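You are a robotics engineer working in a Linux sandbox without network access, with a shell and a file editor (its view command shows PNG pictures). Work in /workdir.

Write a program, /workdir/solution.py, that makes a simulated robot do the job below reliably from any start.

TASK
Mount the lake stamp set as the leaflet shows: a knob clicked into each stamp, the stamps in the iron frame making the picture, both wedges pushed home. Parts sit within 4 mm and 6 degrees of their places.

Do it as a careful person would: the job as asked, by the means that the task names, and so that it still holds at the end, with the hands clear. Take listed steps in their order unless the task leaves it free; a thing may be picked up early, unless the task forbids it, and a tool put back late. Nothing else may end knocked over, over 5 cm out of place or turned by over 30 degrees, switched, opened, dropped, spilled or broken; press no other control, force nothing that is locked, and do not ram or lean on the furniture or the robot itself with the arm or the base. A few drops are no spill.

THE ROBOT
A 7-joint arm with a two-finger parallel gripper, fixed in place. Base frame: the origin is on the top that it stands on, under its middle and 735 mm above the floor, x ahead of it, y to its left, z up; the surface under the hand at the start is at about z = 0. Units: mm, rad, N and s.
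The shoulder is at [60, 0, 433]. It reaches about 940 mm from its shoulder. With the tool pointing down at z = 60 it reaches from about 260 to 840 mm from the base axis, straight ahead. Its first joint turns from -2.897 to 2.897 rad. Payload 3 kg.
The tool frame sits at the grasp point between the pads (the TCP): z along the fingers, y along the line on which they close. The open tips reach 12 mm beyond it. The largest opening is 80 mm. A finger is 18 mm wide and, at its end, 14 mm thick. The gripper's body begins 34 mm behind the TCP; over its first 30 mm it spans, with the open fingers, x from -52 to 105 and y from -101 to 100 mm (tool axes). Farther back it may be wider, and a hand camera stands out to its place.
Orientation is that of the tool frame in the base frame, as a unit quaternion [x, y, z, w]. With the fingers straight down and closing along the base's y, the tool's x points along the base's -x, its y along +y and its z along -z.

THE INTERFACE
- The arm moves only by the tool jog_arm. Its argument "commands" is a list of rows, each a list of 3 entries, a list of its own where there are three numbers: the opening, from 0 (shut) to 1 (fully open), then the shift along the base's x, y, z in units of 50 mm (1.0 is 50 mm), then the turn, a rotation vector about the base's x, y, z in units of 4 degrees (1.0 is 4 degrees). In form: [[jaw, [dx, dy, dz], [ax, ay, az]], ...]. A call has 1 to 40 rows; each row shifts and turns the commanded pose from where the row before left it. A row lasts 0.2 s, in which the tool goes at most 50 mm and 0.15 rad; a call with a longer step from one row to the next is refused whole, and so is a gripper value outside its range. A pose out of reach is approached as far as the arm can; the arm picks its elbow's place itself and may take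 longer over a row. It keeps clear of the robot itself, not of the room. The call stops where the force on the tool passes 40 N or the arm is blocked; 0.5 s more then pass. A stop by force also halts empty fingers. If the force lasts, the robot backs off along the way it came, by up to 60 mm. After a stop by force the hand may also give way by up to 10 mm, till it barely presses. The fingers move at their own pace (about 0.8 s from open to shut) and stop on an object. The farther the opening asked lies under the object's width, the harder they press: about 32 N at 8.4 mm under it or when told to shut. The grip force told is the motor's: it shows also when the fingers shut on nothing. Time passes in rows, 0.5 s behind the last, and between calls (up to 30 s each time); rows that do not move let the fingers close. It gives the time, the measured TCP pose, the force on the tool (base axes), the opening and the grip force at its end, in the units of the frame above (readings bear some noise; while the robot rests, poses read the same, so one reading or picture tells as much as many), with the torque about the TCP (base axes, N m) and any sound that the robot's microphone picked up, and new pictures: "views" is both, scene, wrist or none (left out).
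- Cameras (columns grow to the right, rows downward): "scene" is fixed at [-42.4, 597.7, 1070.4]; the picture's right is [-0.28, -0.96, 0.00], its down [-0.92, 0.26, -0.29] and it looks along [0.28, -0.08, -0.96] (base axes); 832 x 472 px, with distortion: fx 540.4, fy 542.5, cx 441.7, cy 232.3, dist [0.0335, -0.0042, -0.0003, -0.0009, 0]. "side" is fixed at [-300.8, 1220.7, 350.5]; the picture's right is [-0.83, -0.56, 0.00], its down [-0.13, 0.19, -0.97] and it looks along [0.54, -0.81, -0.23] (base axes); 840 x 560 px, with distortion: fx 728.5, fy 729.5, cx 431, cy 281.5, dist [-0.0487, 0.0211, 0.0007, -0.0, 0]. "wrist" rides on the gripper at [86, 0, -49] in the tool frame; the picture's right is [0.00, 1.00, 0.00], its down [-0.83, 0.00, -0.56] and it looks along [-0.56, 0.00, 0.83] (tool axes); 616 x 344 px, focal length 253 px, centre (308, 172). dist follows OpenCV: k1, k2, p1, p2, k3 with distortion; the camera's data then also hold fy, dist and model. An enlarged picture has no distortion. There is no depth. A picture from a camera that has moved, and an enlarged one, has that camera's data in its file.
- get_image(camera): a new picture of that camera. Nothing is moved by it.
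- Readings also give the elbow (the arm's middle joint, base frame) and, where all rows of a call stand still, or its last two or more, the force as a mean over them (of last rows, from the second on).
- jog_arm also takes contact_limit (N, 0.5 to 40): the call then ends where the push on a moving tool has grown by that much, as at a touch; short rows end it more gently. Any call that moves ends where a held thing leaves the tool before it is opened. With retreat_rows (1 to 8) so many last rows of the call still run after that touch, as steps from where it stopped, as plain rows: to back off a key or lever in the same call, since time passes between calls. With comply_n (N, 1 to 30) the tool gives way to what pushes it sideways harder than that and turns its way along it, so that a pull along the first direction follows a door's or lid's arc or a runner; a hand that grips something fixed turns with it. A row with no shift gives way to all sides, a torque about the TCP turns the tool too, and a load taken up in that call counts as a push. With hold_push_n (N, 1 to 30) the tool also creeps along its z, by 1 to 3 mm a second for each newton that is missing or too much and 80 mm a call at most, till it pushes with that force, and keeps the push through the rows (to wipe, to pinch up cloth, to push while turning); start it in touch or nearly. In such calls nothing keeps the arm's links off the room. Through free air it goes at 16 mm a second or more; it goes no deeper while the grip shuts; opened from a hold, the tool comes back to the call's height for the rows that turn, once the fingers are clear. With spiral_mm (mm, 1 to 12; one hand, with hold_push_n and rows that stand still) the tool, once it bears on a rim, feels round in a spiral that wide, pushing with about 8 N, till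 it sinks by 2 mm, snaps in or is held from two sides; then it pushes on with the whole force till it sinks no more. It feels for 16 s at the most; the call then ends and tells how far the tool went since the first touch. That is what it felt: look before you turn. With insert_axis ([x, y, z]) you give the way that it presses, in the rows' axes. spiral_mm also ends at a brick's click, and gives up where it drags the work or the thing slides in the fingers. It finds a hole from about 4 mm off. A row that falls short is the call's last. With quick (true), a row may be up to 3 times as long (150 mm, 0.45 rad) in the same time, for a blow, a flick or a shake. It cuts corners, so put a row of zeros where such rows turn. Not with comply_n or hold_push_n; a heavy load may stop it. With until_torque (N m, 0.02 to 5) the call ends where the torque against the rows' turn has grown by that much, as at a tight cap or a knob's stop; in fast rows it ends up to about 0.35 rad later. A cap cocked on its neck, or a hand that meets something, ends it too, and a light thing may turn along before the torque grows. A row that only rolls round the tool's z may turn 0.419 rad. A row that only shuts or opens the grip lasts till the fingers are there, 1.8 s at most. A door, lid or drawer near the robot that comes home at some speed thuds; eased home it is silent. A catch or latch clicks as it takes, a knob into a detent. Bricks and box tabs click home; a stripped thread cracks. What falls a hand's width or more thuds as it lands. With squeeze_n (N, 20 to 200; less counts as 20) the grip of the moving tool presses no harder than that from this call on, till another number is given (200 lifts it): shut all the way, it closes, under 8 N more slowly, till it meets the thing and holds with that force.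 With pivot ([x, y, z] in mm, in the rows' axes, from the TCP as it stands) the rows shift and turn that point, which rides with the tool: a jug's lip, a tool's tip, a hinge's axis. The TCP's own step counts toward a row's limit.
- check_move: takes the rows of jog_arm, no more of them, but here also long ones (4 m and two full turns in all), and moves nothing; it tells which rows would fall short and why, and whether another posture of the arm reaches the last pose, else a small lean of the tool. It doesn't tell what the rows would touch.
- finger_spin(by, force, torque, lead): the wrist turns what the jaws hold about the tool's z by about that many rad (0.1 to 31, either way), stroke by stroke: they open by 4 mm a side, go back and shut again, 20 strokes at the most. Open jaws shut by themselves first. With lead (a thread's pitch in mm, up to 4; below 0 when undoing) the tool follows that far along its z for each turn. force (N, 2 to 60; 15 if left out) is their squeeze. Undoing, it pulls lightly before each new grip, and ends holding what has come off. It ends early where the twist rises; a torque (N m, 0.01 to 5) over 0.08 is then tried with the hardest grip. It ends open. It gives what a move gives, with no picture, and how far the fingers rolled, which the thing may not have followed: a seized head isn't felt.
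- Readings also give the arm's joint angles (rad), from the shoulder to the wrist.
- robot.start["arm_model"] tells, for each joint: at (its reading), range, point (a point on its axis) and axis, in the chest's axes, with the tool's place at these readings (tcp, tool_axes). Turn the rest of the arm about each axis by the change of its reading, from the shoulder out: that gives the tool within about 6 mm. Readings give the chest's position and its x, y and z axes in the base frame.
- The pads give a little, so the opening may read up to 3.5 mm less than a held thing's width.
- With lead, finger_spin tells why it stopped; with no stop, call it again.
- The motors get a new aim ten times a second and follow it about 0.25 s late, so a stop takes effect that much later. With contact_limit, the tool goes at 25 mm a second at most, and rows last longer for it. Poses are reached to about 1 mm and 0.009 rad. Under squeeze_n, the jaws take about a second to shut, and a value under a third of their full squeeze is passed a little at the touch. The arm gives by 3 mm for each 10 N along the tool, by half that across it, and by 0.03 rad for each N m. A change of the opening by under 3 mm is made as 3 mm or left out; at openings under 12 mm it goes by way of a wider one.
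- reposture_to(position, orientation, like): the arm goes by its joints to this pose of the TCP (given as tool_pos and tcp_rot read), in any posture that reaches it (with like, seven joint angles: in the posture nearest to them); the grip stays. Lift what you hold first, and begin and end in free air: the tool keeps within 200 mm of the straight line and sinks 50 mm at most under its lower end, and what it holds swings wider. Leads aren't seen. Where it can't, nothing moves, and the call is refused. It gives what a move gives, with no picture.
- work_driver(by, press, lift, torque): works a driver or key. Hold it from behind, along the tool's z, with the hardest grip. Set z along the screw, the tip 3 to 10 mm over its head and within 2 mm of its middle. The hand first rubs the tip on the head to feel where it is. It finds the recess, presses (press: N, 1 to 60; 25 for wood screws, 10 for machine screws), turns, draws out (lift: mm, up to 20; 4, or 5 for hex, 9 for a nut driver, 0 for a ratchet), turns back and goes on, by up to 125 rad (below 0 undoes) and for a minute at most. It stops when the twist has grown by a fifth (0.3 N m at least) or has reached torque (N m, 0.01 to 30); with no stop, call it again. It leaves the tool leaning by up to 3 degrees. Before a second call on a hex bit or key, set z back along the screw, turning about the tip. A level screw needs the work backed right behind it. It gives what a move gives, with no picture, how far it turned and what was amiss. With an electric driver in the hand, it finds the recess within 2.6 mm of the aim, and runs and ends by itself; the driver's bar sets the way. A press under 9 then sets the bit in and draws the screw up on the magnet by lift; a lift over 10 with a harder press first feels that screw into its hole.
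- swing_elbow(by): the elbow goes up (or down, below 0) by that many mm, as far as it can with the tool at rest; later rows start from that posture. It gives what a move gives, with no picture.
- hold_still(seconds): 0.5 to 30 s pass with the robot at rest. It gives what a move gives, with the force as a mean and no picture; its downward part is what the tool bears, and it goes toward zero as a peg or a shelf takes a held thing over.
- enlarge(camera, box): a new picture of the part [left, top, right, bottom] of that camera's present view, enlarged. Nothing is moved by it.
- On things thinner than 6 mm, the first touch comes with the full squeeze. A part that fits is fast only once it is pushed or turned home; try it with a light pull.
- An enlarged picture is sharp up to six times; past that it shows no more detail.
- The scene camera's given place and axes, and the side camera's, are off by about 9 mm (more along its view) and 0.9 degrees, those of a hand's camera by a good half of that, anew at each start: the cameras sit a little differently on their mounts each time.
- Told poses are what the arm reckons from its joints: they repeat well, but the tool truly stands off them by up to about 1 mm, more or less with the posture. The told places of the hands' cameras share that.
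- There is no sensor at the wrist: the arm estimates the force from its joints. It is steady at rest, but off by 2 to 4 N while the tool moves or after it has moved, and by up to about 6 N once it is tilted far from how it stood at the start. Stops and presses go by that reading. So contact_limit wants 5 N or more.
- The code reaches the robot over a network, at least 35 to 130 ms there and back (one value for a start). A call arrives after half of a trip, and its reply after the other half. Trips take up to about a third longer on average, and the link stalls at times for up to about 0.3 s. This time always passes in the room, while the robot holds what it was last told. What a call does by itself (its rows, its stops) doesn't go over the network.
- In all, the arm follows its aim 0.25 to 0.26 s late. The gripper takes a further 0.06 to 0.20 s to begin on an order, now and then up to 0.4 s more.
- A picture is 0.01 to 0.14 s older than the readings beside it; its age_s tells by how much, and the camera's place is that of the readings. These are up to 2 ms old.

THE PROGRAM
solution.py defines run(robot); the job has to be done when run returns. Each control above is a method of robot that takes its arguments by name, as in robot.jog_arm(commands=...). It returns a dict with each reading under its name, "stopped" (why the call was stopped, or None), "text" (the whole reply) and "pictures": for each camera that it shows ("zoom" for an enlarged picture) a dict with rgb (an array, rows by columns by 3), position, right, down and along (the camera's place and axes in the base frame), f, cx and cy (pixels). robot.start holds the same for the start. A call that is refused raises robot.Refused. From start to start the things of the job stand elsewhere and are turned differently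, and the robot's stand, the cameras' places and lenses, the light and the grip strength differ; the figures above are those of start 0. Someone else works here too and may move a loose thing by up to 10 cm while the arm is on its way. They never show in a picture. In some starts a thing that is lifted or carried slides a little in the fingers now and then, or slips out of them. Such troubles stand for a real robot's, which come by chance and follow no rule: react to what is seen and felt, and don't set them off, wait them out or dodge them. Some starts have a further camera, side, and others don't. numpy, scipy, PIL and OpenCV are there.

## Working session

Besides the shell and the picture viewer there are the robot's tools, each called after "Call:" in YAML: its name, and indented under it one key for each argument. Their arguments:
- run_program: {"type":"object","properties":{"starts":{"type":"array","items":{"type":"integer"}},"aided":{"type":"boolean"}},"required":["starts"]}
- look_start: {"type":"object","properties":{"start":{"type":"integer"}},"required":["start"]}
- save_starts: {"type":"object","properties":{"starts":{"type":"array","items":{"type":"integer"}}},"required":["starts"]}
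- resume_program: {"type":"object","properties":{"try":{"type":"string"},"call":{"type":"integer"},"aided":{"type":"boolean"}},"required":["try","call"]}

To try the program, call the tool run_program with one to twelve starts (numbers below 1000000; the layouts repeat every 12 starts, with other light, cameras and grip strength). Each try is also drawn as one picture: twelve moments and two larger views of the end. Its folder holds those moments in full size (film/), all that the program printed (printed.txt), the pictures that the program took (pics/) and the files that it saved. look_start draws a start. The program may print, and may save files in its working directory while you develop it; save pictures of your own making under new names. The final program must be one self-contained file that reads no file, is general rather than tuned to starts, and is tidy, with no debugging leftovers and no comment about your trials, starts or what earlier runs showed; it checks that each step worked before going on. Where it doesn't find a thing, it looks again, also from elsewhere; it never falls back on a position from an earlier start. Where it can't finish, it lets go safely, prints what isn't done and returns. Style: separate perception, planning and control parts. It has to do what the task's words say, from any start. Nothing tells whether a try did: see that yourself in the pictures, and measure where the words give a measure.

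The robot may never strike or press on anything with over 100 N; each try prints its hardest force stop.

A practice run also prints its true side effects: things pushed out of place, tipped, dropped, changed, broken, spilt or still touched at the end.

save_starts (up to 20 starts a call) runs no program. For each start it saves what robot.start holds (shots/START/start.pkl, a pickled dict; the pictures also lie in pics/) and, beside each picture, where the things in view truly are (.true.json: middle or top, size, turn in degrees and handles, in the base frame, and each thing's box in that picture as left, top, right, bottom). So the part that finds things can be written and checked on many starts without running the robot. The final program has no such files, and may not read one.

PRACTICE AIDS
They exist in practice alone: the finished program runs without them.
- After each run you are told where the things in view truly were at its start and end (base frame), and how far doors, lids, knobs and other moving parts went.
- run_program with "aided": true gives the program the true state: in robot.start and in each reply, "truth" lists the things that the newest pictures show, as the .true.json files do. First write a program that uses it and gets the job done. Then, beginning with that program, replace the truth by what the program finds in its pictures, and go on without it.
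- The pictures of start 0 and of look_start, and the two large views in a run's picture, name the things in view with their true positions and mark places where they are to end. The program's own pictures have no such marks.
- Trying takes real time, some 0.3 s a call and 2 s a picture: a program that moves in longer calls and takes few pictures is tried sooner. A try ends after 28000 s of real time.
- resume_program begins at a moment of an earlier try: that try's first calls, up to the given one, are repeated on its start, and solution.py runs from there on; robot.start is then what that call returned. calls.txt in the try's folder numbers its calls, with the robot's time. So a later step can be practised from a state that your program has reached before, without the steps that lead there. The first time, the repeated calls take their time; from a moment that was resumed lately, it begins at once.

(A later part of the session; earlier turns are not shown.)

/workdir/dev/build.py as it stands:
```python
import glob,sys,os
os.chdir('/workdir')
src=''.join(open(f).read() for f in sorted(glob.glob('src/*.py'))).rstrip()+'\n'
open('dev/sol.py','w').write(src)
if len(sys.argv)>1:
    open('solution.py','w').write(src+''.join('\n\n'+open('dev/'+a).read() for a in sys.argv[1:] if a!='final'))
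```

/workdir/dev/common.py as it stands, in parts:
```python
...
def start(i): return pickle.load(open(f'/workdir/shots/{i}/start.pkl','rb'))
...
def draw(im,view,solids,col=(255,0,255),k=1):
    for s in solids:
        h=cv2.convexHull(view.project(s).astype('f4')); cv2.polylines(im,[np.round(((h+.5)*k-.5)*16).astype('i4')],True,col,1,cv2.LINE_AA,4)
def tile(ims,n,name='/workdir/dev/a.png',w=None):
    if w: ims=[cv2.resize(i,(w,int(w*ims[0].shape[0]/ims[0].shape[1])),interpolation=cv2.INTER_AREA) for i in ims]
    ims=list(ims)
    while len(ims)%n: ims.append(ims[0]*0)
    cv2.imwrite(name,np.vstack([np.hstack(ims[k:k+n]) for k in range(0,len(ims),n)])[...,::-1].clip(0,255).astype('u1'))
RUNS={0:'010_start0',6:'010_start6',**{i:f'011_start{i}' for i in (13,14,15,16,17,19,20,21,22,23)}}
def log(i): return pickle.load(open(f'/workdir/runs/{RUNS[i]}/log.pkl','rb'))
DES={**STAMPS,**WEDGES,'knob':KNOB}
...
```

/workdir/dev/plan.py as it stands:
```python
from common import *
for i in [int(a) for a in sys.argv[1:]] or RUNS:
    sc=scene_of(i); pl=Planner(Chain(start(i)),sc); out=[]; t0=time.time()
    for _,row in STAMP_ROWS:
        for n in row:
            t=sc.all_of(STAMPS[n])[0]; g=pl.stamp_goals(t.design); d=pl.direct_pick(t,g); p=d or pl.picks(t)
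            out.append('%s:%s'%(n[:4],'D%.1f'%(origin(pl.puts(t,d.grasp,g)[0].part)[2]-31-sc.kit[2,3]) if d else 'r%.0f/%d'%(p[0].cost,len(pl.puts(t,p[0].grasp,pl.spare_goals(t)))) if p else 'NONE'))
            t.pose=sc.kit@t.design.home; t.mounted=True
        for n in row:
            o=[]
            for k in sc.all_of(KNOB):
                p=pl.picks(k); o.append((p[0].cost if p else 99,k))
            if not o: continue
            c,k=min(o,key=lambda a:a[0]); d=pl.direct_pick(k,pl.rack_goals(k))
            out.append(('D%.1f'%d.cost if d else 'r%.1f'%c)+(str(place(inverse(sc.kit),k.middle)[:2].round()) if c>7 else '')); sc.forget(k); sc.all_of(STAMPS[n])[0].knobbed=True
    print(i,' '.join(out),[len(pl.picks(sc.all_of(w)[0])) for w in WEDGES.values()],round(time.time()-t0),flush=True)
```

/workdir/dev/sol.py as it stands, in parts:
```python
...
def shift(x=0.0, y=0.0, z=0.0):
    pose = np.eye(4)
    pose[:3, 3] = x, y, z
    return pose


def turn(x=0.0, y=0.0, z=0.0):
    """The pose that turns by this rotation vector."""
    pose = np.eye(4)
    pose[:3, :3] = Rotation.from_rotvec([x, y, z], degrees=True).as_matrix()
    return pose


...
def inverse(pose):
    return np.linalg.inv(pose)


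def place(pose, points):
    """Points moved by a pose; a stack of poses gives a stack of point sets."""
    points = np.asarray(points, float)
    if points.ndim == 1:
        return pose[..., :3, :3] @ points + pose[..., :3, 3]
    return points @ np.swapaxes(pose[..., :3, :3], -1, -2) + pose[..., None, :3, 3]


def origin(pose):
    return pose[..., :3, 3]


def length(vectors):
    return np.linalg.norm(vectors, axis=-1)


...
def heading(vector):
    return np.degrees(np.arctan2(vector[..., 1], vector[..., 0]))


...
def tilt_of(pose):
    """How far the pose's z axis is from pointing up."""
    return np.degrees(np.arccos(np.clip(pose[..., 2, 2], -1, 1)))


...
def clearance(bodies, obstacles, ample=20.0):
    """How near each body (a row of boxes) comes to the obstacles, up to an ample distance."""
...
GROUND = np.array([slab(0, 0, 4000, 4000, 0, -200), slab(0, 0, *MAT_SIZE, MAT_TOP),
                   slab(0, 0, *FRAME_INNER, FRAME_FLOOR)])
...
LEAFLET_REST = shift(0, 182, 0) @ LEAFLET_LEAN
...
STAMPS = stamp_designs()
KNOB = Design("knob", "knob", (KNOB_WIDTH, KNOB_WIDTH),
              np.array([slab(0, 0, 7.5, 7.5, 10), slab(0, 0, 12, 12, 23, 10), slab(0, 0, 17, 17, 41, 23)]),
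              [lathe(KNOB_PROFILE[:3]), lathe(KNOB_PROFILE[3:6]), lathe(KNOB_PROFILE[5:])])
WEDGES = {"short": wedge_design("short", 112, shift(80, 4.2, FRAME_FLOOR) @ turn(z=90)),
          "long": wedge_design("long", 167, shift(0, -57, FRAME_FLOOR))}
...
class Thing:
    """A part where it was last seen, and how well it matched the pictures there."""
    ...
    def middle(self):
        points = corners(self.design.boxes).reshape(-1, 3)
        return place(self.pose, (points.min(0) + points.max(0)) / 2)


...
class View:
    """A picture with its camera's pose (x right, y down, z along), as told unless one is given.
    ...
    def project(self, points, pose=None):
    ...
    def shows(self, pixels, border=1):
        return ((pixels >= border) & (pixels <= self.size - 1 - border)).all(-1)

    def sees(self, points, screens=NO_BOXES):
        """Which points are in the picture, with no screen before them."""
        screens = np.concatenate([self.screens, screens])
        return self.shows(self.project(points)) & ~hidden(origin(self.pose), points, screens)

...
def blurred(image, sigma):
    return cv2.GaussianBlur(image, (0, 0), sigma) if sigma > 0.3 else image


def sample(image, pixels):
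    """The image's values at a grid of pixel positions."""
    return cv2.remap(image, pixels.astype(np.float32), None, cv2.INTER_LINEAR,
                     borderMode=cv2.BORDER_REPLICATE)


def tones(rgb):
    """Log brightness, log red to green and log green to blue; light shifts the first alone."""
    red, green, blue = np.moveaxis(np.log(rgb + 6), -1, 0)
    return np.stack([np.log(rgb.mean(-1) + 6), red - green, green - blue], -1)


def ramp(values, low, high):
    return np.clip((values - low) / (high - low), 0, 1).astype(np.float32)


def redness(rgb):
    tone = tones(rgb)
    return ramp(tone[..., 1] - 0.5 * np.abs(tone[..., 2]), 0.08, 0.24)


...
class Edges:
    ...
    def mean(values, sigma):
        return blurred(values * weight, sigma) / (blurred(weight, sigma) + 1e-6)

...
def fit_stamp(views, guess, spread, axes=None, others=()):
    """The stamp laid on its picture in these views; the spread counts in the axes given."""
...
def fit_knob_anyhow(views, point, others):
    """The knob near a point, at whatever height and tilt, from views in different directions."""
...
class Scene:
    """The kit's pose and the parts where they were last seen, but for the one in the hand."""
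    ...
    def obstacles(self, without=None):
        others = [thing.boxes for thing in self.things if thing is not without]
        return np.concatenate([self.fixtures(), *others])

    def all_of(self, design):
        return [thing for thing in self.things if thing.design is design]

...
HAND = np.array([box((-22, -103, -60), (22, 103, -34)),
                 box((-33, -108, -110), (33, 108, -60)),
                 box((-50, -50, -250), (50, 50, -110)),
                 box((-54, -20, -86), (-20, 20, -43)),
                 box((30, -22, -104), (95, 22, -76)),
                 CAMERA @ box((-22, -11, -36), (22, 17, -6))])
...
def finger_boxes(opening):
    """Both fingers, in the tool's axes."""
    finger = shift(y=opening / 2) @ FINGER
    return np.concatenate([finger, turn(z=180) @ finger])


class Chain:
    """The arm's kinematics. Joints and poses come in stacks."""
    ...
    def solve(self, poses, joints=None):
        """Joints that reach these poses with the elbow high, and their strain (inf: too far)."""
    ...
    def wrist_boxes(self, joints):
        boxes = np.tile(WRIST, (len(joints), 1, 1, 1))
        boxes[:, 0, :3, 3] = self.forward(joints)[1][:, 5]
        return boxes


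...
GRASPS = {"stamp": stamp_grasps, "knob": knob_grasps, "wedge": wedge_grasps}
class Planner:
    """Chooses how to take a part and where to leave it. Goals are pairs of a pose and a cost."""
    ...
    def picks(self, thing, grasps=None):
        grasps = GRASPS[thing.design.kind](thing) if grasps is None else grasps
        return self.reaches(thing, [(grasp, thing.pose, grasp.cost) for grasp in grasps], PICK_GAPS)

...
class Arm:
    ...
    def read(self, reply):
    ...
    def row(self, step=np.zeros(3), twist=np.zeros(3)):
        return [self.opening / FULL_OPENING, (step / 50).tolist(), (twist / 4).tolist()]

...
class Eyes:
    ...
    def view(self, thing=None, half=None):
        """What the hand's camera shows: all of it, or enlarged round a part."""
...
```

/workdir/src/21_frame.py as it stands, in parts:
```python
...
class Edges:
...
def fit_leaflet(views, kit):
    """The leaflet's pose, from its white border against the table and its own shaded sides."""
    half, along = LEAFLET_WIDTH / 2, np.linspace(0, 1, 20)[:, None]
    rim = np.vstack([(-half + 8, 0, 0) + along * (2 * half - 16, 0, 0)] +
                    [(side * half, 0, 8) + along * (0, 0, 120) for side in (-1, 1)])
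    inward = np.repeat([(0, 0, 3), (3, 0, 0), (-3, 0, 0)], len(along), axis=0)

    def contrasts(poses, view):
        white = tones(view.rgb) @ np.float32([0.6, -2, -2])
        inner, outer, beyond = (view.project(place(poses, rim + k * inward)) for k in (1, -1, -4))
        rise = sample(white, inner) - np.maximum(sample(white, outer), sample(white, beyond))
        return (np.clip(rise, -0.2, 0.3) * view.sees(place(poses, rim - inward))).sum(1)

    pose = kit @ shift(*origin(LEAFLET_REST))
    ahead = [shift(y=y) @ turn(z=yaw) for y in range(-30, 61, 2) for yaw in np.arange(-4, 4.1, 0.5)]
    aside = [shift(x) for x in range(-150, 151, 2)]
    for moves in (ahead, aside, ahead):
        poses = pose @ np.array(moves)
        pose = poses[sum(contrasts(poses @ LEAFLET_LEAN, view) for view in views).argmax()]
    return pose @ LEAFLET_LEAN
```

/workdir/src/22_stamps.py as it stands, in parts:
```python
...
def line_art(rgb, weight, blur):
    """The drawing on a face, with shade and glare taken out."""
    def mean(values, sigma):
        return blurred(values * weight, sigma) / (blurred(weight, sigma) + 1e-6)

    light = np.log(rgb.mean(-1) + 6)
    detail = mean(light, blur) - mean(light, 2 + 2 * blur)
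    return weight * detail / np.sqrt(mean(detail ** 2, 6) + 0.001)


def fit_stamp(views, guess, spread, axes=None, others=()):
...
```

```bash
cd /workdir/dev; cat >> common.py <<'E'
def scene_file(path):
    d=pickle.load(open(path,'rb')); sc=Scene(); sc.kit=d['kit']; sc.leaflet=d['leaflet']; sc.things=[Thing(DES[n],p,1,i,m,k) for n,p,i,m,k in d['things']]; return sc
def scene_of(i): return scene_file(f'/workdir/runs/012_start{i}/scene.pkl')
def fits(run): return pickle.load(open(f'/workdir/runs/{run}/fits.pkl','rb'))
def views(e): return [View(dict(v,rgb=cv2.imdecode(v['jpg'],1)),v['pose'],v['screens'].astype(float)) for v in e['views']]
def others(e): return [Thing(DES[n],p) for n,p in e['others']]
def overlay(e,pose=None,guess=False):
    out=[]
    for v in views(e):
        im=v.rgb.astype('u1').copy()
        if guess: draw(im,v,Thing(DES[e['name']],e['guess']).hulls,(255,255,255))
        draw(im,v,Thing(DES[e['name']],e['pose'] if pose is None else pose).hulls,(0,255,255)); cv2.putText(im,'%s %s %.2f'%(e['who'],e['name'],e['match']),(5,22),0,.8,(255,255,0),2); out.append(im)
    return out
E
cat > t.py <<'E'
from common import *
ims=[]
for i in RUNS:
    F=fits(f'012_start{i}'); row=[]
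    for kind in ('stamp','knob','wedge'):
        E=[e for e in F if DES[e['name']].kind==kind]; m=[e['match'] for e in E]
        err=np.array([Thing(DES[e['name']],e['pose']).middle-e['truth']['centre'] for e in E if e['truth'] and e['match']>.6]); err=err[length(err)<8]
        row.append('%s n%d m%.2f/%.2f mean%s sd%s'%(kind,len(E),min(m),np.median(m),err.mean(0).round(1),err.std(0).round(1)))
    print(i,' | '.join(row),[round(float(tilt_of(e['pose'])),1) for e in F if e['name'] in WEDGES])
    for e in F:
        if e['match']<.78 and e['name']=='knob' or e['name'] in WEDGES and i in (0,21): ims+=overlay(e)
print(len(ims)); tile(ims[:24],4,w=450)
E
python3 t.py
```

```text
0 stamp n9 m0.88/0.95 mean[0.2 0.7 0.7] sd[0.3 0.4 0.5] | knob n9 m0.88/0.90 mean[0.1 0.5 1.4] sd[0.2 0.3 0.3] | wedge n2 m0.76/0.80 mean[ 0.2  0.4 -1. ] sd[0.5 0.1 0.2] [1.2, 1.7]
6 stamp n9 m0.75/0.95 mean[-0.2 -0.  -0.1] sd[0.3 0.3 0.2] | knob n9 m0.84/0.88 mean[-0.3  0.1  0.2] sd[0.3 0.3 0.6] | wedge n2 m0.70/0.78 mean[ 0.5 -0.6 -0.4] sd[0.4 0.  0.8] [1.0, 0.7]
13 stamp n9 m0.83/0.95 mean[0.4 0.2 0.8] sd[0.2 0.4 0.5] | knob n9 m0.79/0.86 mean[ 0.4 -0.1  0.9] sd[0.3 0.3 0.3] | wedge n2 m0.79/0.80 mean[ 0.6  0.1 -0.1] sd[0.4 0.2 0.4] [1.5, 1.1]
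14 stamp n9 m0.88/0.96 mean[-0.1 -0.  -0.2] sd[0.2 0.3 0.3] | knob n9 m0.43/0.85 mean[ 0.4 -0.2  0.4] sd[0.1 0.6 0.2] | wedge n2 m0.76/0.81 mean[ 0.  -0.2 -0.4] sd[0.  0.  0.1] [1.0, 0.5]
15 stamp n9 m0.82/0.94 mean[0.  0.3 0.2] sd[0.4 0.4 0.6] | knob n9 m0.80/0.88 mean[-0.2  0.   0.3] sd[0.4 0.3 0.2] | wedge n2 m0.74/0.74 mean[ 0.  -0.1 -0.8] sd[0.1 0.3 0.5] [1.2, 1.5]
16 stamp n9 m0.69/0.90 mean[-0.4  0.3 -0.2] sd[0.2 0.2 0.3] | knob n9 m0.81/0.86 mean[-0.4  0.1  0.3] sd[0.3 0.2 0.4] | wedge n2 m0.69/0.73 mean[ 0.2 -0.2 -0.7] sd[0.1 0.2 0.3] [1.6, 1.2]
17 stamp n10 m0.09/0.90 mean[-0.3 -0.7 -0.1] sd[0.3 0.6 0.4] | knob n9 m0.52/0.89 mean[-0.8 -0.6  0.1] sd[0.1 0.4 0.4] | wedge n2 m0.79/0.83 mean[-0.3 -1.  -1.3] sd[0.1 0.2 0.1] [1.3, 1.1]
19 stamp n9 m0.78/0.92 mean[-0.4  0.4  0.1] sd[0.4 0.4 0.5] | knob n9 m0.83/0.88 mean[-0.7  0.3  0.7] sd[0.4 0.2 0.6] | wedge n2 m0.78/0.82 mean[-0.3  0.3 -0.2] sd[0.4 0.1 0.7] [1.0, 0.9]
20 stamp n9 m0.80/0.94 mean[-0.4 -0.4  0.1] sd[0.6 0.5 1.4] | knob n9 m0.80/0.89 mean[-0.6 -0.7 -0.7] sd[0.4 0.4 0.5] | wedge n2 m0.78/0.83 mean[-0.4 -0.7 -1.7] sd[0.1 0.  0.1] [2.0, 1.1]
21 stamp n9 m0.87/0.92 mean[-0.8  0.  -0. ] sd[0.1 0.3 0.3] | knob n9 m0.79/0.88 mean[-0.9  0.1  0. ] sd[0.5 0.2 0.5] | wedge n2 m0.76/0.78 mean[-0.7  0.6 -1.5] sd[0.5 0.2 1.1] [1.3, 0.8]
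22 stamp n9 m0.64/0.92 mean[ 0.4  0.1 -0. ] sd[0.3 0.2 0.2] | knob n9 m0.86/0.89 mean[0.4 0.1 0.2] sd[0.6 0.5 0.4] | wedge n2 m0.74/0.76 mean[ 0.8 -0.5 -1.7] sd[0.1 0.2 0.7] [1.2, 1.7]
23 stamp n9 m0.84/0.94 mean[0.1 0.3 0.2] sd[0.4 0.4 0.2] | knob n9 m0.86/0.88 mean[-0.3  0.3  0.4] sd[0.1 0.2 0.4] | wedge n2 m0.82/0.84 mean[ 0.5 -0.2 -0.1] sd[0.  0.  0.9] [1.0, 1.0]
14
```

View /workdir/dev/a.png

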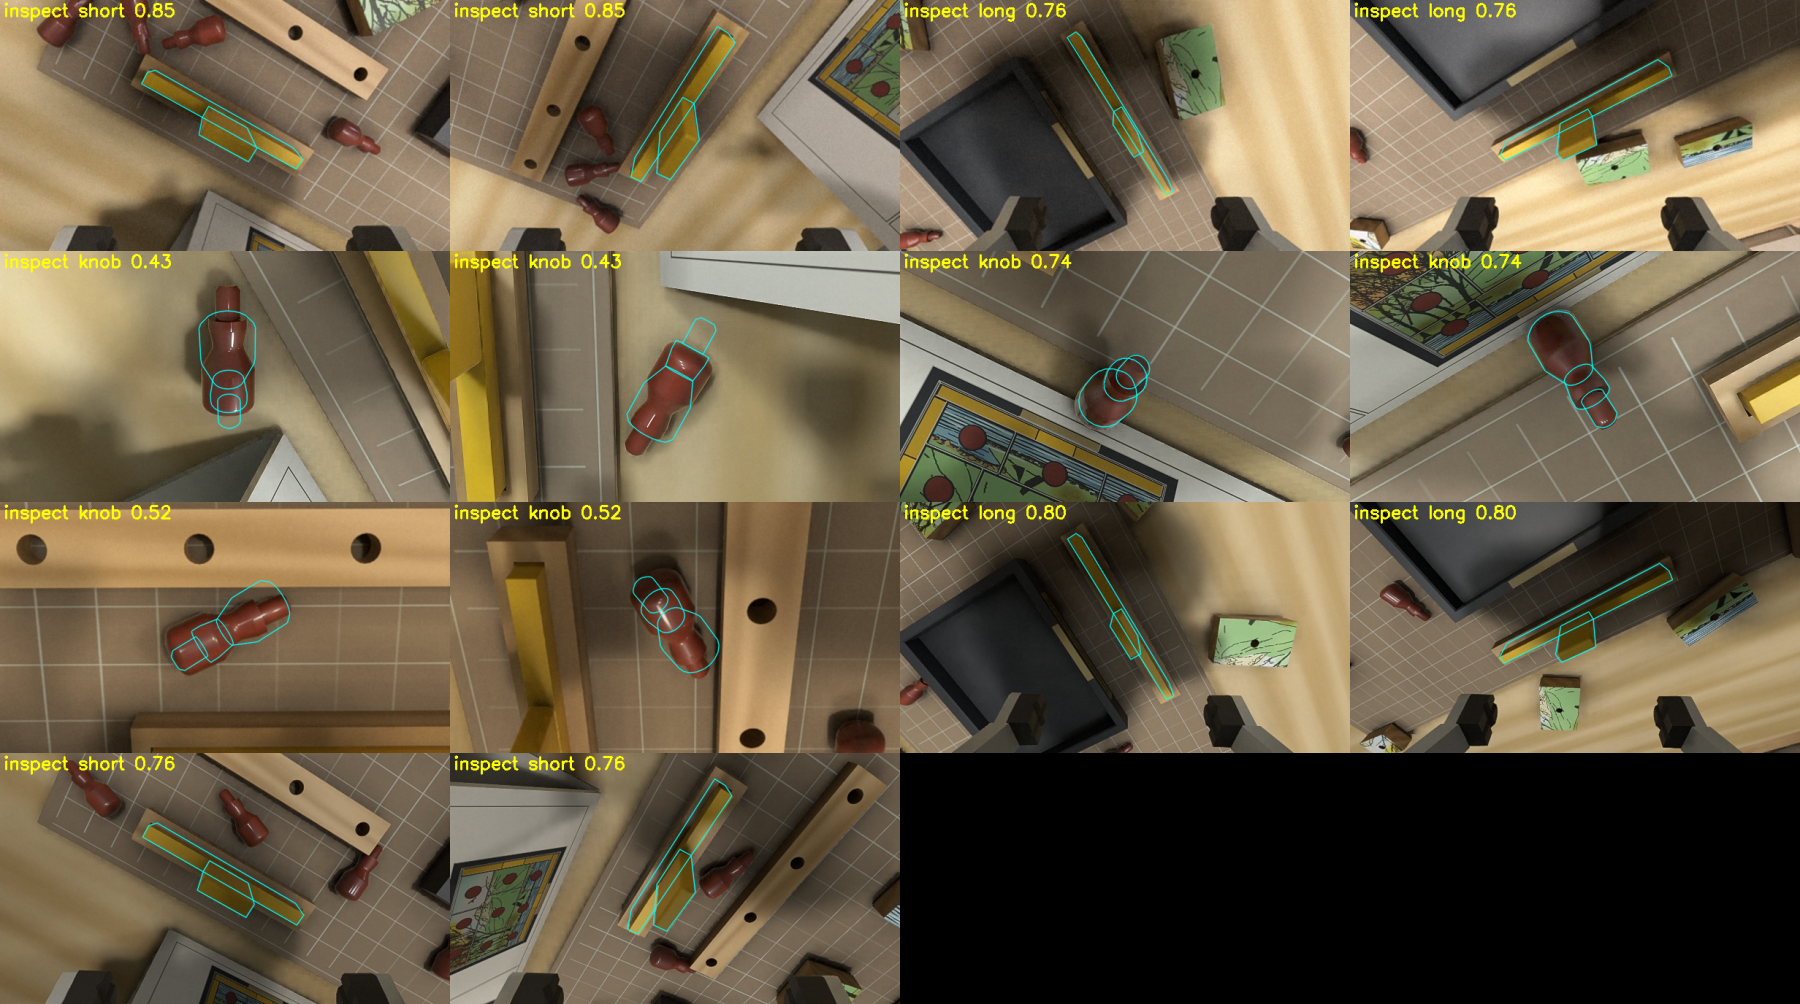

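```bash
cd /workdir/dev; cat > t.py <<'E'
from common import *
ims=[]
for i in RUNS:
    for e in fits(f'012_start{i}'):
        if e['name'] in STAMPS and e['truth']:
            err=Thing(DES[e['name']],e['pose']).middle-e['truth']['centre']
            if .3<e['match']<.78 or 2<length(err)<9: print(i,e['name'],round(e['match'],2),err,tilt_of(e['pose']).round(1)); ims+=overlay(e)
tile(ims[:16],4,w=400)
E
python3 t.py; (python3 plan.py 0 6 13 14 15 16 & python3 plan.py 17 19 20 21 22 23; wait)
```

```text
6 peak 0.75 [-0.15 -0.45 -0.52] 0.4
16 cloud 0.74 [-0.68  0.55  0.24] 7.0
16 bird 0.69 [-0.42 -0.09 -0.02] 0.3
20 ripple 0.94 [0.81 0.77 3.92] 4.6
22 shore 0.64 [ 414.57 -210.46    0.26] 7.5
0 tree:r7/190 clou:D5.5 bird:r8/157 D1.4 D2.0 D2.0 trun:D5.5 hill:D10.5 peak:r6/118 r3.6 r4.3 r4.8 ripp:r3/189 shor:r1/175 bay:D10.5 r5.3 r5.8 r6.4 [6, 6] 12
17 tree:D5.5 clou:r6/205 bird:r6/163 r1.7 D2.2 r2.9 trun:D5.5 hill:D10.5 peak:r2/240 r3.9 r4.6 r1.8 ripp:D5.5 shor:D10.5 bay:D10.5 r5.4 r6.2 r7.1[-136.  152.] [5, 6] 15
6 tree:D5.5 clou:D5.5 bird:r6/219 D2.0 D2.0 r1.8 trun:D5.5 hill:D10.5 peak:D10.5 D2.9 r2.7 r3.3 ripp:D5.5 shor:D10.5 bay:D10.5 r4.4 r6.2 r6.2 [5, 6] 17
19 tree:D5.5 clou:D5.5 bird:r8/158 D1.4 D2.0 r2.0 trun:D5.5 hill:D10.5 peak:D10.5 D1.7 D3.1 r4.4 ripp:r3/219 shor:r1/174 bay:NONE r5.9 r6.2 r6.8 [6, 6] 14
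13 tree:D5.5 clou:D5.5 bird:r7/136 r1.1 D1.5 D3.7 trun:D5.5 hill:D10.5 peak:D10.5 D1.4 r3.5 r4.5 ripp:r3/200 shor:r3/155 bay:D10.5 r4.9 r6.8 r7.0[-259.   92.] [5, 6] 13
20 tree:D5.5 clou:D5.5 bird:r6/136 r0.9 r0.9 D2.0 trun:D5.5 hill:D10.5 peak:r6/235 D3.0 D2.2 r2.5 ripp:NONE shor:D10.5 bay:D10.5 r5.4 r5.9 r99.0[-251.  216.] [5, 6] 18
14 tree:D5.5 clou:D5.5 bird:r8/154 D0.9 D1.0 D1.4 trun:r6/205 hill:D10.5 peak:D10.5 D2.5 r4.4 r6.7 ripp:r6/164 shor:r6/159 bay:D10.5 r7.1[-301.  152.] r99.0[244. 182.] r99.0[118. 163.] [5, 6] 14
15 tree:D5.5 clou:r5/195 bird:r8/158 D2.1 r2.7 r4.6 trun:D5.5 hill:D10.5 peak:D10.5 D2.3 r7.4[265. 169.] r8.0[-210.   96.] ripp:r3/191 shor:r6/98 bay:D10.5 r9.1[-151.  151.] r9.7[256. 108.] r99.0[148. 152.] [4, 6] 10
21 tree:D5.5 clou:D5.5 bird:r6/207 D0.9 D1.8 r1.7 trun:D5.5 hill:D10.5 peak:D10.5 r1.9 r2.0 r99.0[-238.  167.] ripp:r6/143 shor:r1/181 bay:D10.5 r99.0[-358.   62.] r99.0[-74. 120.] r99.0[224.  93.] [4, 6] 17
16 tree:D5.5 clou:D5.5 bird:D10.5 D1.1 r1.7 D2.0 trun:D5.5 hill:D10.5 peak:D10.5 D3.5 r4.2 r7.2[176. 104.] ripp:r6/147 shor:r5/156 bay:r6/186 r6.2 r99.0[-228.   96.] r99.0[-272.   91.] [5, 6] 11
22 tree:D5.5 clou:r5/238 bird:r6/136 r1.2 D2.2 D1.8 trun:D5.5 hill:D10.5 peak:NONE D2.0 r1.9 D2.4 ripp:D5.5 shor:NONE bay:D10.5 r5.4 r7.7[175.  32.] r99.0[238. 159.] [5, 6] 18
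23 tree:D5.5 clou:D5.5 bird:r6/228 D1.4 D1.5 D1.5 trun:D5.5 hill:D10.5 peak:D10.5 D1.7 r1.7 r2.4 ripp:D5.5 shor:r6/179 bay:D10.5 r6.0 r5.7 r6.8 [5, 6] 19
```

View /workdir/dev/a.png

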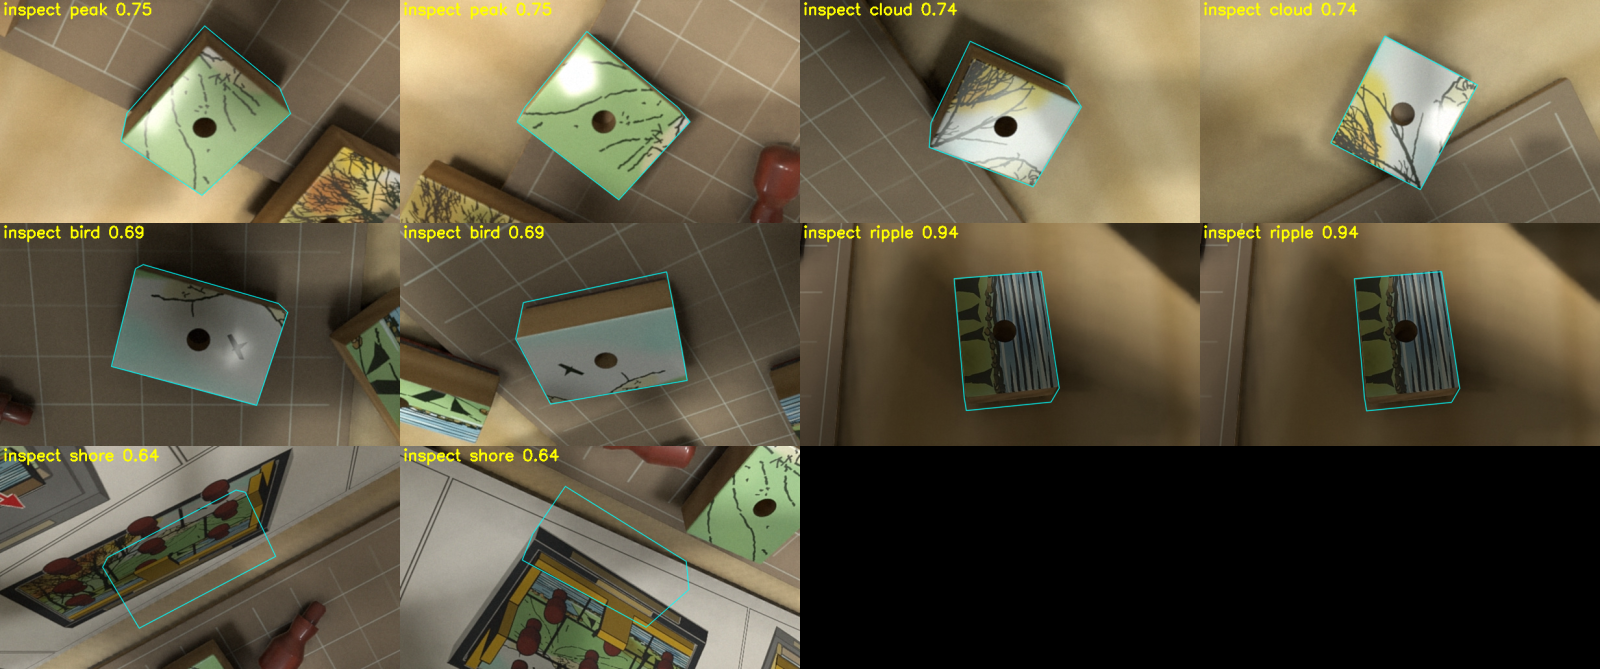

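```bash
cd /workdir/dev; cat > why.py <<'E'
from common import *
def why(i,name,xy=None,sc=None):
    sc=sc or scene_of(i); pl=Planner(Chain(start(i%32)),sc); ik=inverse(sc.kit)
    t=min(sc.all_of(DES[name]),key=lambda k:length(place(ik,k.middle)[:2]-(xy or (0,0))))
    sc.things=[t]+[o for o in sc.things if o is not t and (name!='knob' or o.design.kind=='wedge')]
    G=GRASPS[t.design.kind](t); tools=np.array([t.pose@g.hold for g in G]); ob=sc.obstacles(t)
    F=tools[:,None]@np.array([finger_boxes(g.width+3.5) for g in G]); H=tools[:,None]@HAND
    f=clearance(F,ob,1)>.7; h=clearance(H,ob,1)>.7; g=(clearance(F,sc.kit@GROUND,1)>.3)&(clearance(H,sc.kit@GROUND,1)>.3); q,s=pl.chain.solve(tools); r=np.isfinite(s)
    w=clearance(pl.chain.wrist_boxes(q),ob)>5
    print(i,name,'base',t.middle.round(),'kit',place(ik,t.middle).round(1),'tilt',tilt_of(t.pose).round(),len(G),'f',f.sum(),'h',h.sum(),'g',g.sum(),'ik',r.sum(),'w',w.sum(),'fg',(f&g).sum(),'fgh',(f&g&h).sum(),'+ik',(f&g&h&r).sum(),'+w',(f&g&h&r&w).sum(),len(pl.picks(t)))
if __name__=='__main__':
  for a in ((19,'bay'),(20,'ripple'),(22,'peak'),(20,'knob',(-250,216)),(14,'knob',(244,182)),(14,'knob',(118,163)),(15,'knob',(148,152)),(21,'knob',(-238,167)),(21,'knob',(-358,62)),(21,'knob',(-74,120)),(21,'knob',(224,93)),(16,'knob',(-228,96)),(16,'knob',(-272,91)),(22,'knob',(238,159))): why(*a)
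  print([(i,scene_of(i).kit[2,3].round(1),origin(inverse(scene_of(i).kit)@scene_of(i).leaflet)[:2].round()) for i in RUNS])
E
python3 why.py; cat > t.py <<'E'
from common import *
import sol
E=[e for i in RUNS for e in fits(f'012_start{i}') if e['name'] in STAMPS and e['match']>.66]
E=sorted(E,key=lambda e:e['match']); E=E[:22]+E[22::8]
def variant(floor,close):
    def line_art(rgb,weight,blur):
        def mean(values,sigma): return blurred(values*weight,sigma)/(blurred(weight,sigma)+1e-6)
        light=np.log(rgb.mean(-1)+6)
        if close: light=light-cv2.morphologyEx(light,cv2.MORPH_CLOSE,cv2.getStructuringElement(cv2.MORPH_ELLIPSE,(close,close)),borderType=cv2.BORDER_REPLICATE)
        detail=mean(light,blur)-mean(light,2+2*blur)
        return weight*detail/np.sqrt(mean(detail**2,6)+floor)
    return line_art
rng=np.random.default_rng(0); N=list(STAMPS)
for floor,close in ((.001,0),(.004,0),(.001,9),(.003,9),(.002,13)):
    sol.line_art=variant(floor,close); m=[];d=[];f=[]
    for k,e in enumerate(E):
        for v in views(e):
            g=Thing(DES[e['name']],e['pose']@shift(2,-2)@turn(z=3)); r=fit_stamp([v],g,(3,3,.3,.7,.7,4),shift(*g.middle)); m.append(r.match); d.append(length(origin(r.pose)-origin(e['pose'])))
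            g=Thing(DES[N[(N.index(e['name'])+1+k%8)%9]],e['pose']); f.append(fit_stamp([v],g,(3,3,.3,.7,.7,4),shift(*g.middle)).match)
    print(floor,close,np.sort(m)[:6],np.median(m).round(2),'dev',np.median(d).round(2),np.sort(d)[-3:],'false',np.sort(f)[-3:])
E
python3 t.py
```

```text
19 bay base [434. 500.  15.] kit [-68.9 130.2  14.1] tilt 2.0 204 f 103 h 33 g 188 ik 194 w 192 fg 95 fgh 0 +ik 0 +w 0 0
20 ripple base [199.  86.  14.] kit [ 228.8 -223.7   13.6] tilt 5.0 204 f 136 h 0 g 195 ik 84 w 47 fg 136 fgh 0 +ik 0 +w 0 0
22 peak base [648.  33.  16.] kit [-51.  129.1  15.2] tilt 1.0 204 f 102 h 55 g 195 ik 204 w 190 fg 99 fgh 0 +ik 0 +w 0 0
20 knob base [849. 112.   6.] kit [-251.4  215.8    6.1] tilt 81.0 918 f 696 h 205 g 612 ik 217 w 731 fg 464 fgh 132 +ik 0 +w 0 0
14 knob base [487.  85.   1.] kit [244.4 182.4   0.3] tilt 39.0 918 f 456 h 22 g 247 ik 807 w 873 fg 40 fgh 0 +ik 0 +w 0 0
14 knob base [468. 212.  17.] kit [118.  162.9  16.3] tilt 130.0 918 f 42 h 0 g 57 ik 776 w 831 fg 0 fgh 0 +ik 0 +w 0 0
15 knob base [457. 282.  14.] kit [147.8 152.4  13. ] tilt 83.0 918 f 0 h 0 g 640 ik 846 w 789 fg 0 fgh 0 +ik 0 +w 0 0
21 knob base [422. 668.  10.] kit [-238.   167.4    9.7] tilt 100.0 918 f 177 h 65 g 51 ik 564 w 836 fg 6 fgh 0 +ik 0 +w 0 0
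21 knob base [317. 789.   7.] kit [-358.5   62.1    6.9] tilt 77.0 918 f 918 h 831 g 506 ik 2 w 918 fg 506 fgh 452 +ik 0 +w 0 0
21 knob base [374. 504.  14.] kit [-74.  120.3  13. ] tilt 81.0 918 f 263 h 149 g 918 ik 918 w 918 fg 263 fgh 4 +ik 4 +w 4 4
21 knob base [347. 206.  13.] kit [224.2  93.3  12. ] tilt 81.0 918 f 78 h 132 g 612 ik 702 w 918 fg 52 fgh 16 +ik 0 +w 0 0
16 knob base [351. 708.  13.] kit [-228.    96.3   12.5] tilt 82.0 918 f 32 h 733 g 612 ik 507 w 902 fg 22 fgh 17 +ik 13 +w 13 13
16 knob base [345. 752.  13.] kit [-272.2   90.9   12.9] tilt 82.0 918 f 32 h 865 g 612 ik 230 w 918 fg 22 fgh 22 +ik 0 +w 0 0
22 knob base [ 465. -192.   13.] kit [237.6 159.2  12.6] tilt 80.0 918 f 18 h 0 g 918 ik 864 w 918 fg 18 fgh 0 +ik 0 +w 0 0
[(0, np.float64(1.6), array([-146.,  159.])), (6, np.float64(1.0), array([ -0., 180.])), (13, np.float64(1.3), array([ -0., 180.])), (14, np.float64(0.5), array([  0., 180.])), (15, np.float64(1.0), array([ -6., 158.])), (16, np.float64(0.5), array([ -2., 180.])), (17, np.float64(0.7), array([ -2., 180.])), (19, np.float64(1.2), array([-70., 166.])), (20, np.float64(0.3), array([ -0., 182.])), (21, np.float64(0.6), array([  2., 160.])), (22, np.float64(0.6), array([  0., 180.])), (23, np.float64(1.1), array([ -2., 180.]))]
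0.001 0 [0.47 0.6  0.67 0.7  0.71 0.72] 0.89 dev 0.14 [0.6  0.7  0.77] false [0.22 0.25 0.28]
0.004 0 [0.48 0.57 0.66 0.68 0.72 0.72] 0.9 dev 0.15 [0.61 0.7  0.77] false [0.22 0.24 0.28]
0.001 9 [0.35 0.44 0.57 0.78 0.78 0.79] 0.95 dev 0.17 [1.15 1.61 1.77] false [0.17 0.2  0.22]
0.003 9 [0.64 0.68 0.7  0.75 0.77 0.77] 0.95 dev 0.17 [0.87 0.92 1.09] false [0.2  0.21 0.28]
0.002 13 [0.67 0.71 0.75 0.75 0.76 0.78] 0.94 dev 0.16 [0.78 0.85 0.99] false [0.21 0.25 0.28]
```

```bash
cd /workdir; python3 - <<'E'
def sub(f,a,b,cnt=1):
    s=open(f).read(); assert a in s,(f,a); open(f,'w').write(s.replace(a,b) if cnt==0 else s.replace(a,b,cnt))
f='src/22_stamps.py'
sub(f,'''    light = np.log(rgb.mean(-1) + 6)
    detail = mean(light, blur) - mean(light, 2 + 2 * blur)
    return weight * detail / np.sqrt(mean(detail ** 2, 6) + 0.001)''','''    light = np.log(rgb.mean(-1) + 6)
    disc = cv2.getStructuringElement(cv2.MORPH_ELLIPSE, (13, 13))
    ink = cv2.morphologyEx(light, cv2.MORPH_BLACKHAT, disc, borderType=cv2.BORDER_REPLICATE)
    detail = mean(ink, blur) - mean(ink, 2 + 2 * blur)
    return weight * detail / np.sqrt(mean(detail ** 2, 6) + 0.002)''')
E
ls runs/012_start0/pics | sed -n 1,50p | tr '\n' ' '; cat runs/012_start0/pics/$(ls runs/012_start0/pics | grep 'wrist.json' | sed -n 8p); cd dev; python3 build.py; cat > t.py <<'E'
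from common import *
ims=[]
for i in (0,15,19,21):
    for f in sorted(glob.glob(f'/workdir/runs/012_start{i}/pics/*_wrist.png'))[7:10]: ims.append(cv2.imread(f)[...,::-1])
tile(ims,3,w=500)
E
python3 t.py
```

```text
000_scene.json 000_scene.png 000_side.json 000_side.png 000_wrist.json 000_wrist.png 001_scene.json 001_scene.png 006_zoom.json 006_zoom.png 007_wrist.json 007_wrist.png 010_zoom.json 010_zoom.png 011_wrist.json 011_wrist.png 015_zoom.json 015_zoom.png 016_wrist.json 016_wrist.png 019_zoom.json 019_zoom.png 020_wrist.json 020_wrist.png 024_zoom.json 024_zoom.png 025_wrist.json 025_wrist.png 030_zoom.json 030_zoom.png 031_wrist.json 031_wrist.png 036_wrist.json 036_wrist.png 041_wrist.json 041_wrist.png 045_wrist.json 045_wrist.png 050_wrist.json 050_wrist.png 055_wrist.json 055_wrist.png 060_wrist.json 060_wrist.png 065_wrist.json 065_wrist.png 070_wrist.json 070_wrist.png 075_wrist.json 075_wrist.png {"position": [362.2, 703.7, 355.2], "right": [0.4982, 0.867, -0.0036], "down": [0.8409, -0.4821, 0.2458], "along": [0.2113, -0.1255, -0.9693], "f": 252.9, "cx": 308.0, "cy": 172.0, "age_s": 0.037}
```

View /workdir/dev/a.png

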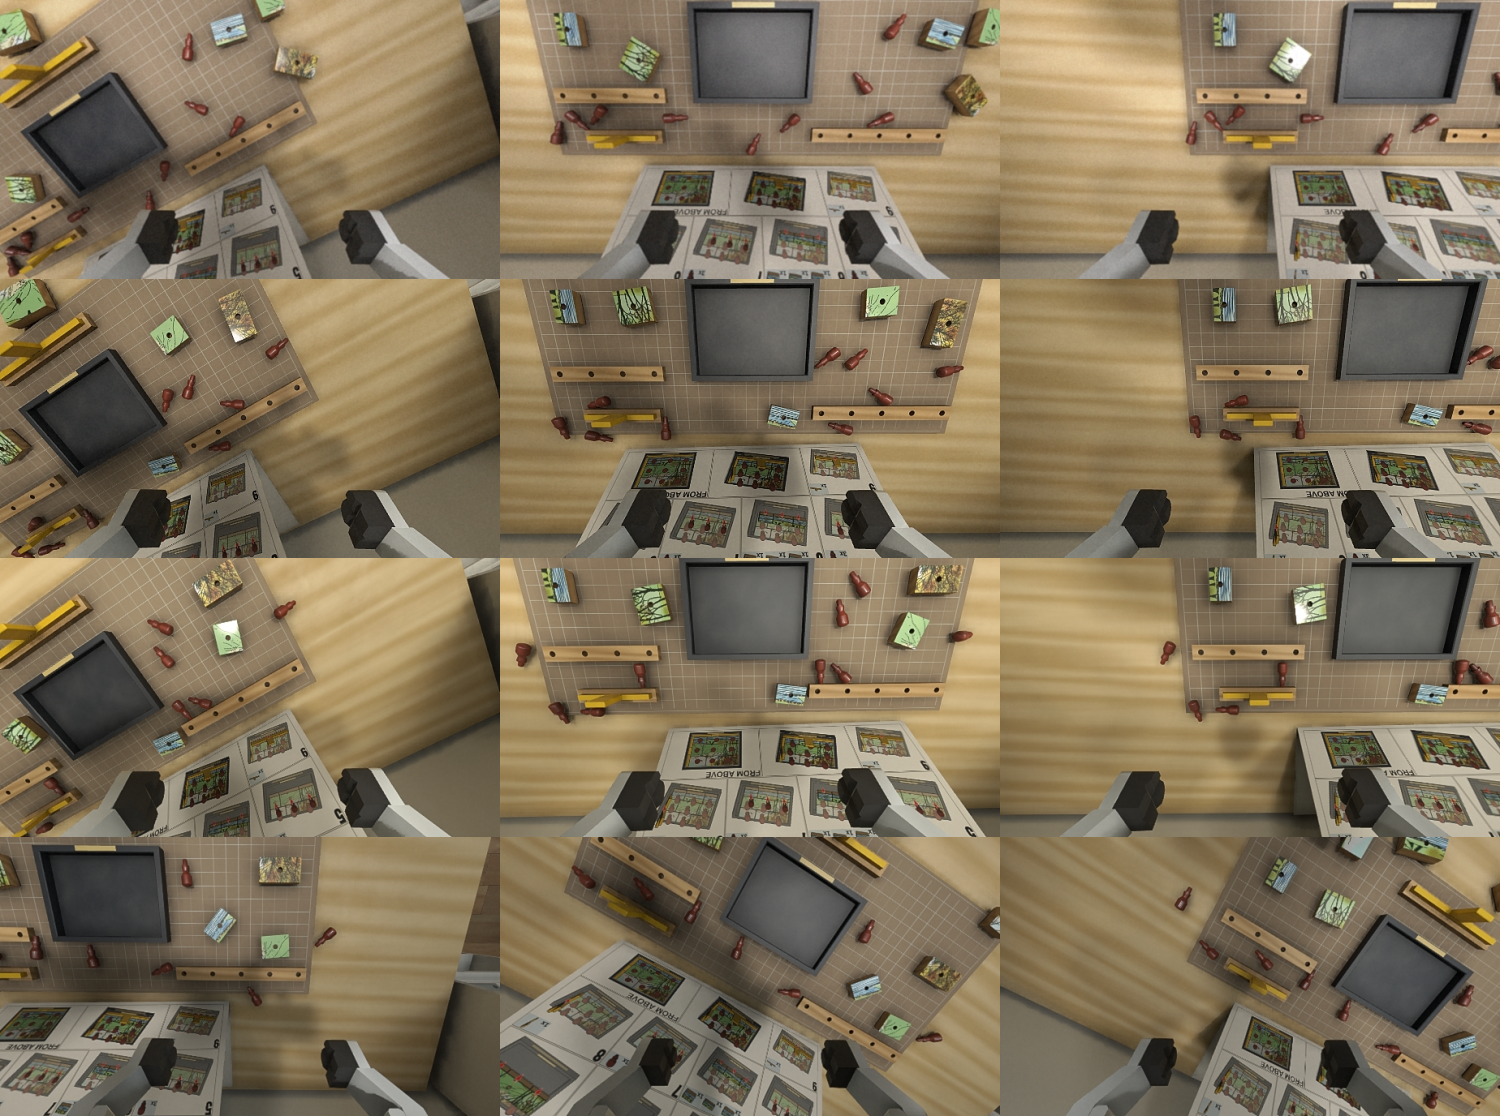

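```bash
cd /workdir; python3 - <<'E'
def sub(f,a,b,cnt=1):
    s=open(f).read(); assert a in s,(f,a); open(f,'w').write(s.replace(a,b) if cnt==0 else s.replace(a,b,cnt))
f='src/21_frame.py'
sub(f,"view.sees(place(poses, rim - inward))).sum(1)","view.shows(outer)).sum(1)")
sub(f,"for y in range(-30, 61, 2)","for y in range(-12, 61, 2)")
E
cd dev; python3 build.py; cat > t.py <<'E'
from common import *
for i in RUNS:
    sc=scene_of(i); V=[]
    e=fits(f'012_start{i}')[0]
    # told->calibrated correction from the first inspected zoom
    Z=sorted(glob.glob(f'/workdir/runs/012_start{i}/pics/*_zoom.json'))[6]; told=View(dict(json.load(open(Z)),rgb=np.zeros((4,4,3)))).pose; corr=inverse(told)@e['views'][0]['pose']
    for f in sorted(glob.glob(f'/workdir/runs/012_start{i}/pics/*_wrist.png'))[7:10]:
        v=View(dict(json.load(open(f[:-3]+'json')),rgb=cv2.imread(f)[...,::-1])); v.pose=v.pose@corr; V.append(v)
    P=fit_leaflet(V,sc.kit); L=inverse(sc.kit)@P
    print(i,origin(L),round(heading(L[:3,0]),1),[round(origin(inverse(sc.kit)@fit_leaflet([v],sc.kit))[0]) for v in V])
    f=f'/workdir/runs/012_start{i}/scene.pkl'; d=pickle.load(open(f,'rb')); d['leaflet']=P; pickle.dump(d,open(f,'wb'))
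E
python3 t.py; python3 why.py | head -14
```

```text
0 [-12.  185.9   0. ] 0.0 [-20, -2, -14]
6 [ -0. 180.   0.] 0.5 [-2, 0, 0]
13 [  0. 182.   0.] -0.0 [2, 0, 0]
14 [ -0. 182.   0.] 0.0 [-2, 0, -2]
15 [ 16.05 188.42   0.  ] 1.5 [14, 0, 14]
16 [  0. 180.   0.] 0.0 [-10, 0, 0]
17 [ -2. 180.   0.] -0.5 [-4, 0, -2]
19 [-65.96 189.7    0.  ] 1.5 [-66, -70, -68]
20 [ -0. 188.   0.] -3.0 [8, 0, 0]
21 [ 15.96 186.28   0.  ] 1.0 [12, 14, 16]
22 [ -2.   182.02   0.  ] -0.5 [-2, 0, -2]
23 [ -2.   181.98   0.  ] 0.5 [-4, -2, 0]
19 bay base [434. 500.  15.] kit [-68.9 130.2  14.1] tilt 2.0 204 f 103 h 48 g 188 ik 194 w 196 fg 95 fgh 0 +ik 0 +w 0 0
20 ripple base [199.  86.  14.] kit [ 228.8 -223.7   13.6] tilt 5.0 204 f 136 h 0 g 195 ik 84 w 47 fg 136 fgh 0 +ik 0 +w 0 0
22 peak base [648.  33.  16.] kit [-51.  129.1  15.2] tilt 1.0 204 f 102 h 56 g 195 ik 204 w 190 fg 99 fgh 0 +ik 0 +w 0 0
20 knob base [849. 112.   6.] kit [-251.4  215.8    6.1] tilt 81.0 918 f 738 h 252 g 612 ik 217 w 835 fg 492 fgh 156 +ik 0 +w 0 0
14 knob base [487.  85.   1.] kit [244.4 182.4   0.3] tilt 39.0 918 f 488 h 22 g 247 ik 807 w 874 fg 58 fgh 0 +ik 0 +w 0 0
14 knob base [468. 212.  17.] kit [118.  162.9  16.3] tilt 130.0 918 f 77 h 0 g 57 ik 776 w 835 fg 1 fgh 0 +ik 0 +w 0 0
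15 knob base [457. 282.  14.] kit [147.8 152.4  13. ] tilt 83.0 918 f 632 h 25 g 640 ik 846 w 837 fg 456 fgh 20 +ik 20 +w 20 18
21 knob base [422. 668.  10.] kit [-238.   167.4    9.7] tilt 100.0 918 f 666 h 203 g 51 ik 564 w 909 fg 51 fgh 15 +ik 15 +w 15 13
21 knob base [317. 789.   7.] kit [-358.5   62.1    6.9] tilt 77.0 918 f 918 h 831 g 506 ik 2 w 918 fg 506 fgh 452 +ik 0 +w 0 0
21 knob base [374. 504.  14.] kit [-74.  120.3  13. ] tilt 81.0 918 f 263 h 372 g 918 ik 918 w 918 fg 263 fgh 29 +ik 29 +w 29 29
21 knob base [347. 206.  13.] kit [224.2  93.3  12. ] tilt 81.0 918 f 78 h 147 g 612 ik 702 w 918 fg 52 fgh 24 +ik 8 +w 8 8
16 knob base [351. 708.  13.] kit [-228.    96.3   12.5] tilt 82.0 918 f 32 h 735 g 612 ik 507 w 902 fg 22 fgh 17 +ik 13 +w 13 13
16 knob base [345. 752.  13.] kit [-272.2   90.9   12.9] tilt 82.0 918 f 32 h 865 g 612 ik 230 w 918 fg 22 fgh 22 +ik 0 +w 0 0
22 knob base [ 465. -192.   13.] kit [237.6 159.2  12.6] tilt 80.0 918 f 18 h 1 g 918 ik 864 w 918 fg 18 fgh 0 +ik 0 +w 0 0
```

```bash
cd /workdir; python3 - <<'E'
def sub(f,a,b,cnt=1):
    s=open(f).read(); assert a in s,(f,a); open(f,'w').write(s.replace(a,b) if cnt==0 else s.replace(a,b,cnt))
f='src/21_frame.py'
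s=open(f).read(); a=s.index('    def contrasts(poses, view):'); b=s.index('    pose = kit @ shift(*origin(LEAFLET_REST))')
s=s[:a]+'''    def contrasts(poses, view):
        tone = tones(view.rgb) * np.float32([1, 2, 2])
        spots = [view.project(place(poses, rim + k * inward)) for k in (1.6, 0.8, -0.8, -3)]
        deep, inner, outer, beyond = (sample(tone, pixels) for pixels in spots)
        step = np.minimum(length(inner - outer), length(inner - beyond)) - length(inner - deep)
        paper = ramp(inner[..., 1:].sum(-1), 0.7, 0.45) * ramp(inner[..., 0], 4.0, 4.4)
        return (np.clip(step, 0, 0.4) * paper * view.shows(spots[2])).sum(1)

'''+s[b:]
open(f,'w').write(s)
E
cd dev; python3 build.py; python3 t.py; cat > t2.py <<'E'
from common import *
ims=[]
for i in (14,17):
  for e in fits(f'012_start{i}'):
    if e['name']=='knob' and e['match']<.8:
        V=views(e); O=others(e); t0=time.time(); r=fit_knob_anyhow(V,Thing(KNOB,e['guess']).middle,O); print(i,e['match'],r.match,r.middle,tilt_of(r.pose),time.time()-t0); e['match']=r.match; ims+=overlay(e,r.pose)
        ims+=[np.dstack([redness(v.rgb)*255]*3) for v in V]
tile(ims,4,w=400)
E
python3 t2.py
```

```text
0 [-14.   186.12   0.  ] -0.5 [-14, 0, -14]
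6 [ -0. 182.   0.] 0.0 [-2, 0, 0]
13 [  0. 182.   0.] -0.0 [0, 0, 0]
14 [ -0. 182.   0.] 0.0 [-2, 0, -2]
15 [ 15.99 188.42   0.  ] 1.5 [16, 0, 16]
16 [  0. 180.   0.] 0.0 [-2, 0, 0]
17 [  0. 182.   0.] -0.0 [-128, 2, 0]
19 [-67.95 188.81   0.  ] 1.0 [-68, -68, -68]
20 [ 10.   190.09   0.  ] 0.5 [10, 0, 4]
21 [ 18.   186.31   0.  ] 1.0 [18, 0, 18]
22 [  0. 182.   0.] 0.0 [-2, 0, 0]
23 [ -2. 182.   0.] 0.0 [-4, 0, -2]
14 0.4276081663181565 0.8167827336762703 [486.96  85.37   0.79] 38.69608329551007 2.8699657917022705
14 0.7436349369243413 0.75052542444416 [467.48 211.79  16.72] 130.2989691362878 2.573180675506592
17 0.5182946273082477 0.9123878629500988 [ 406.08 -146.76   10.85] 66.80399617286297 2.950774908065796
```

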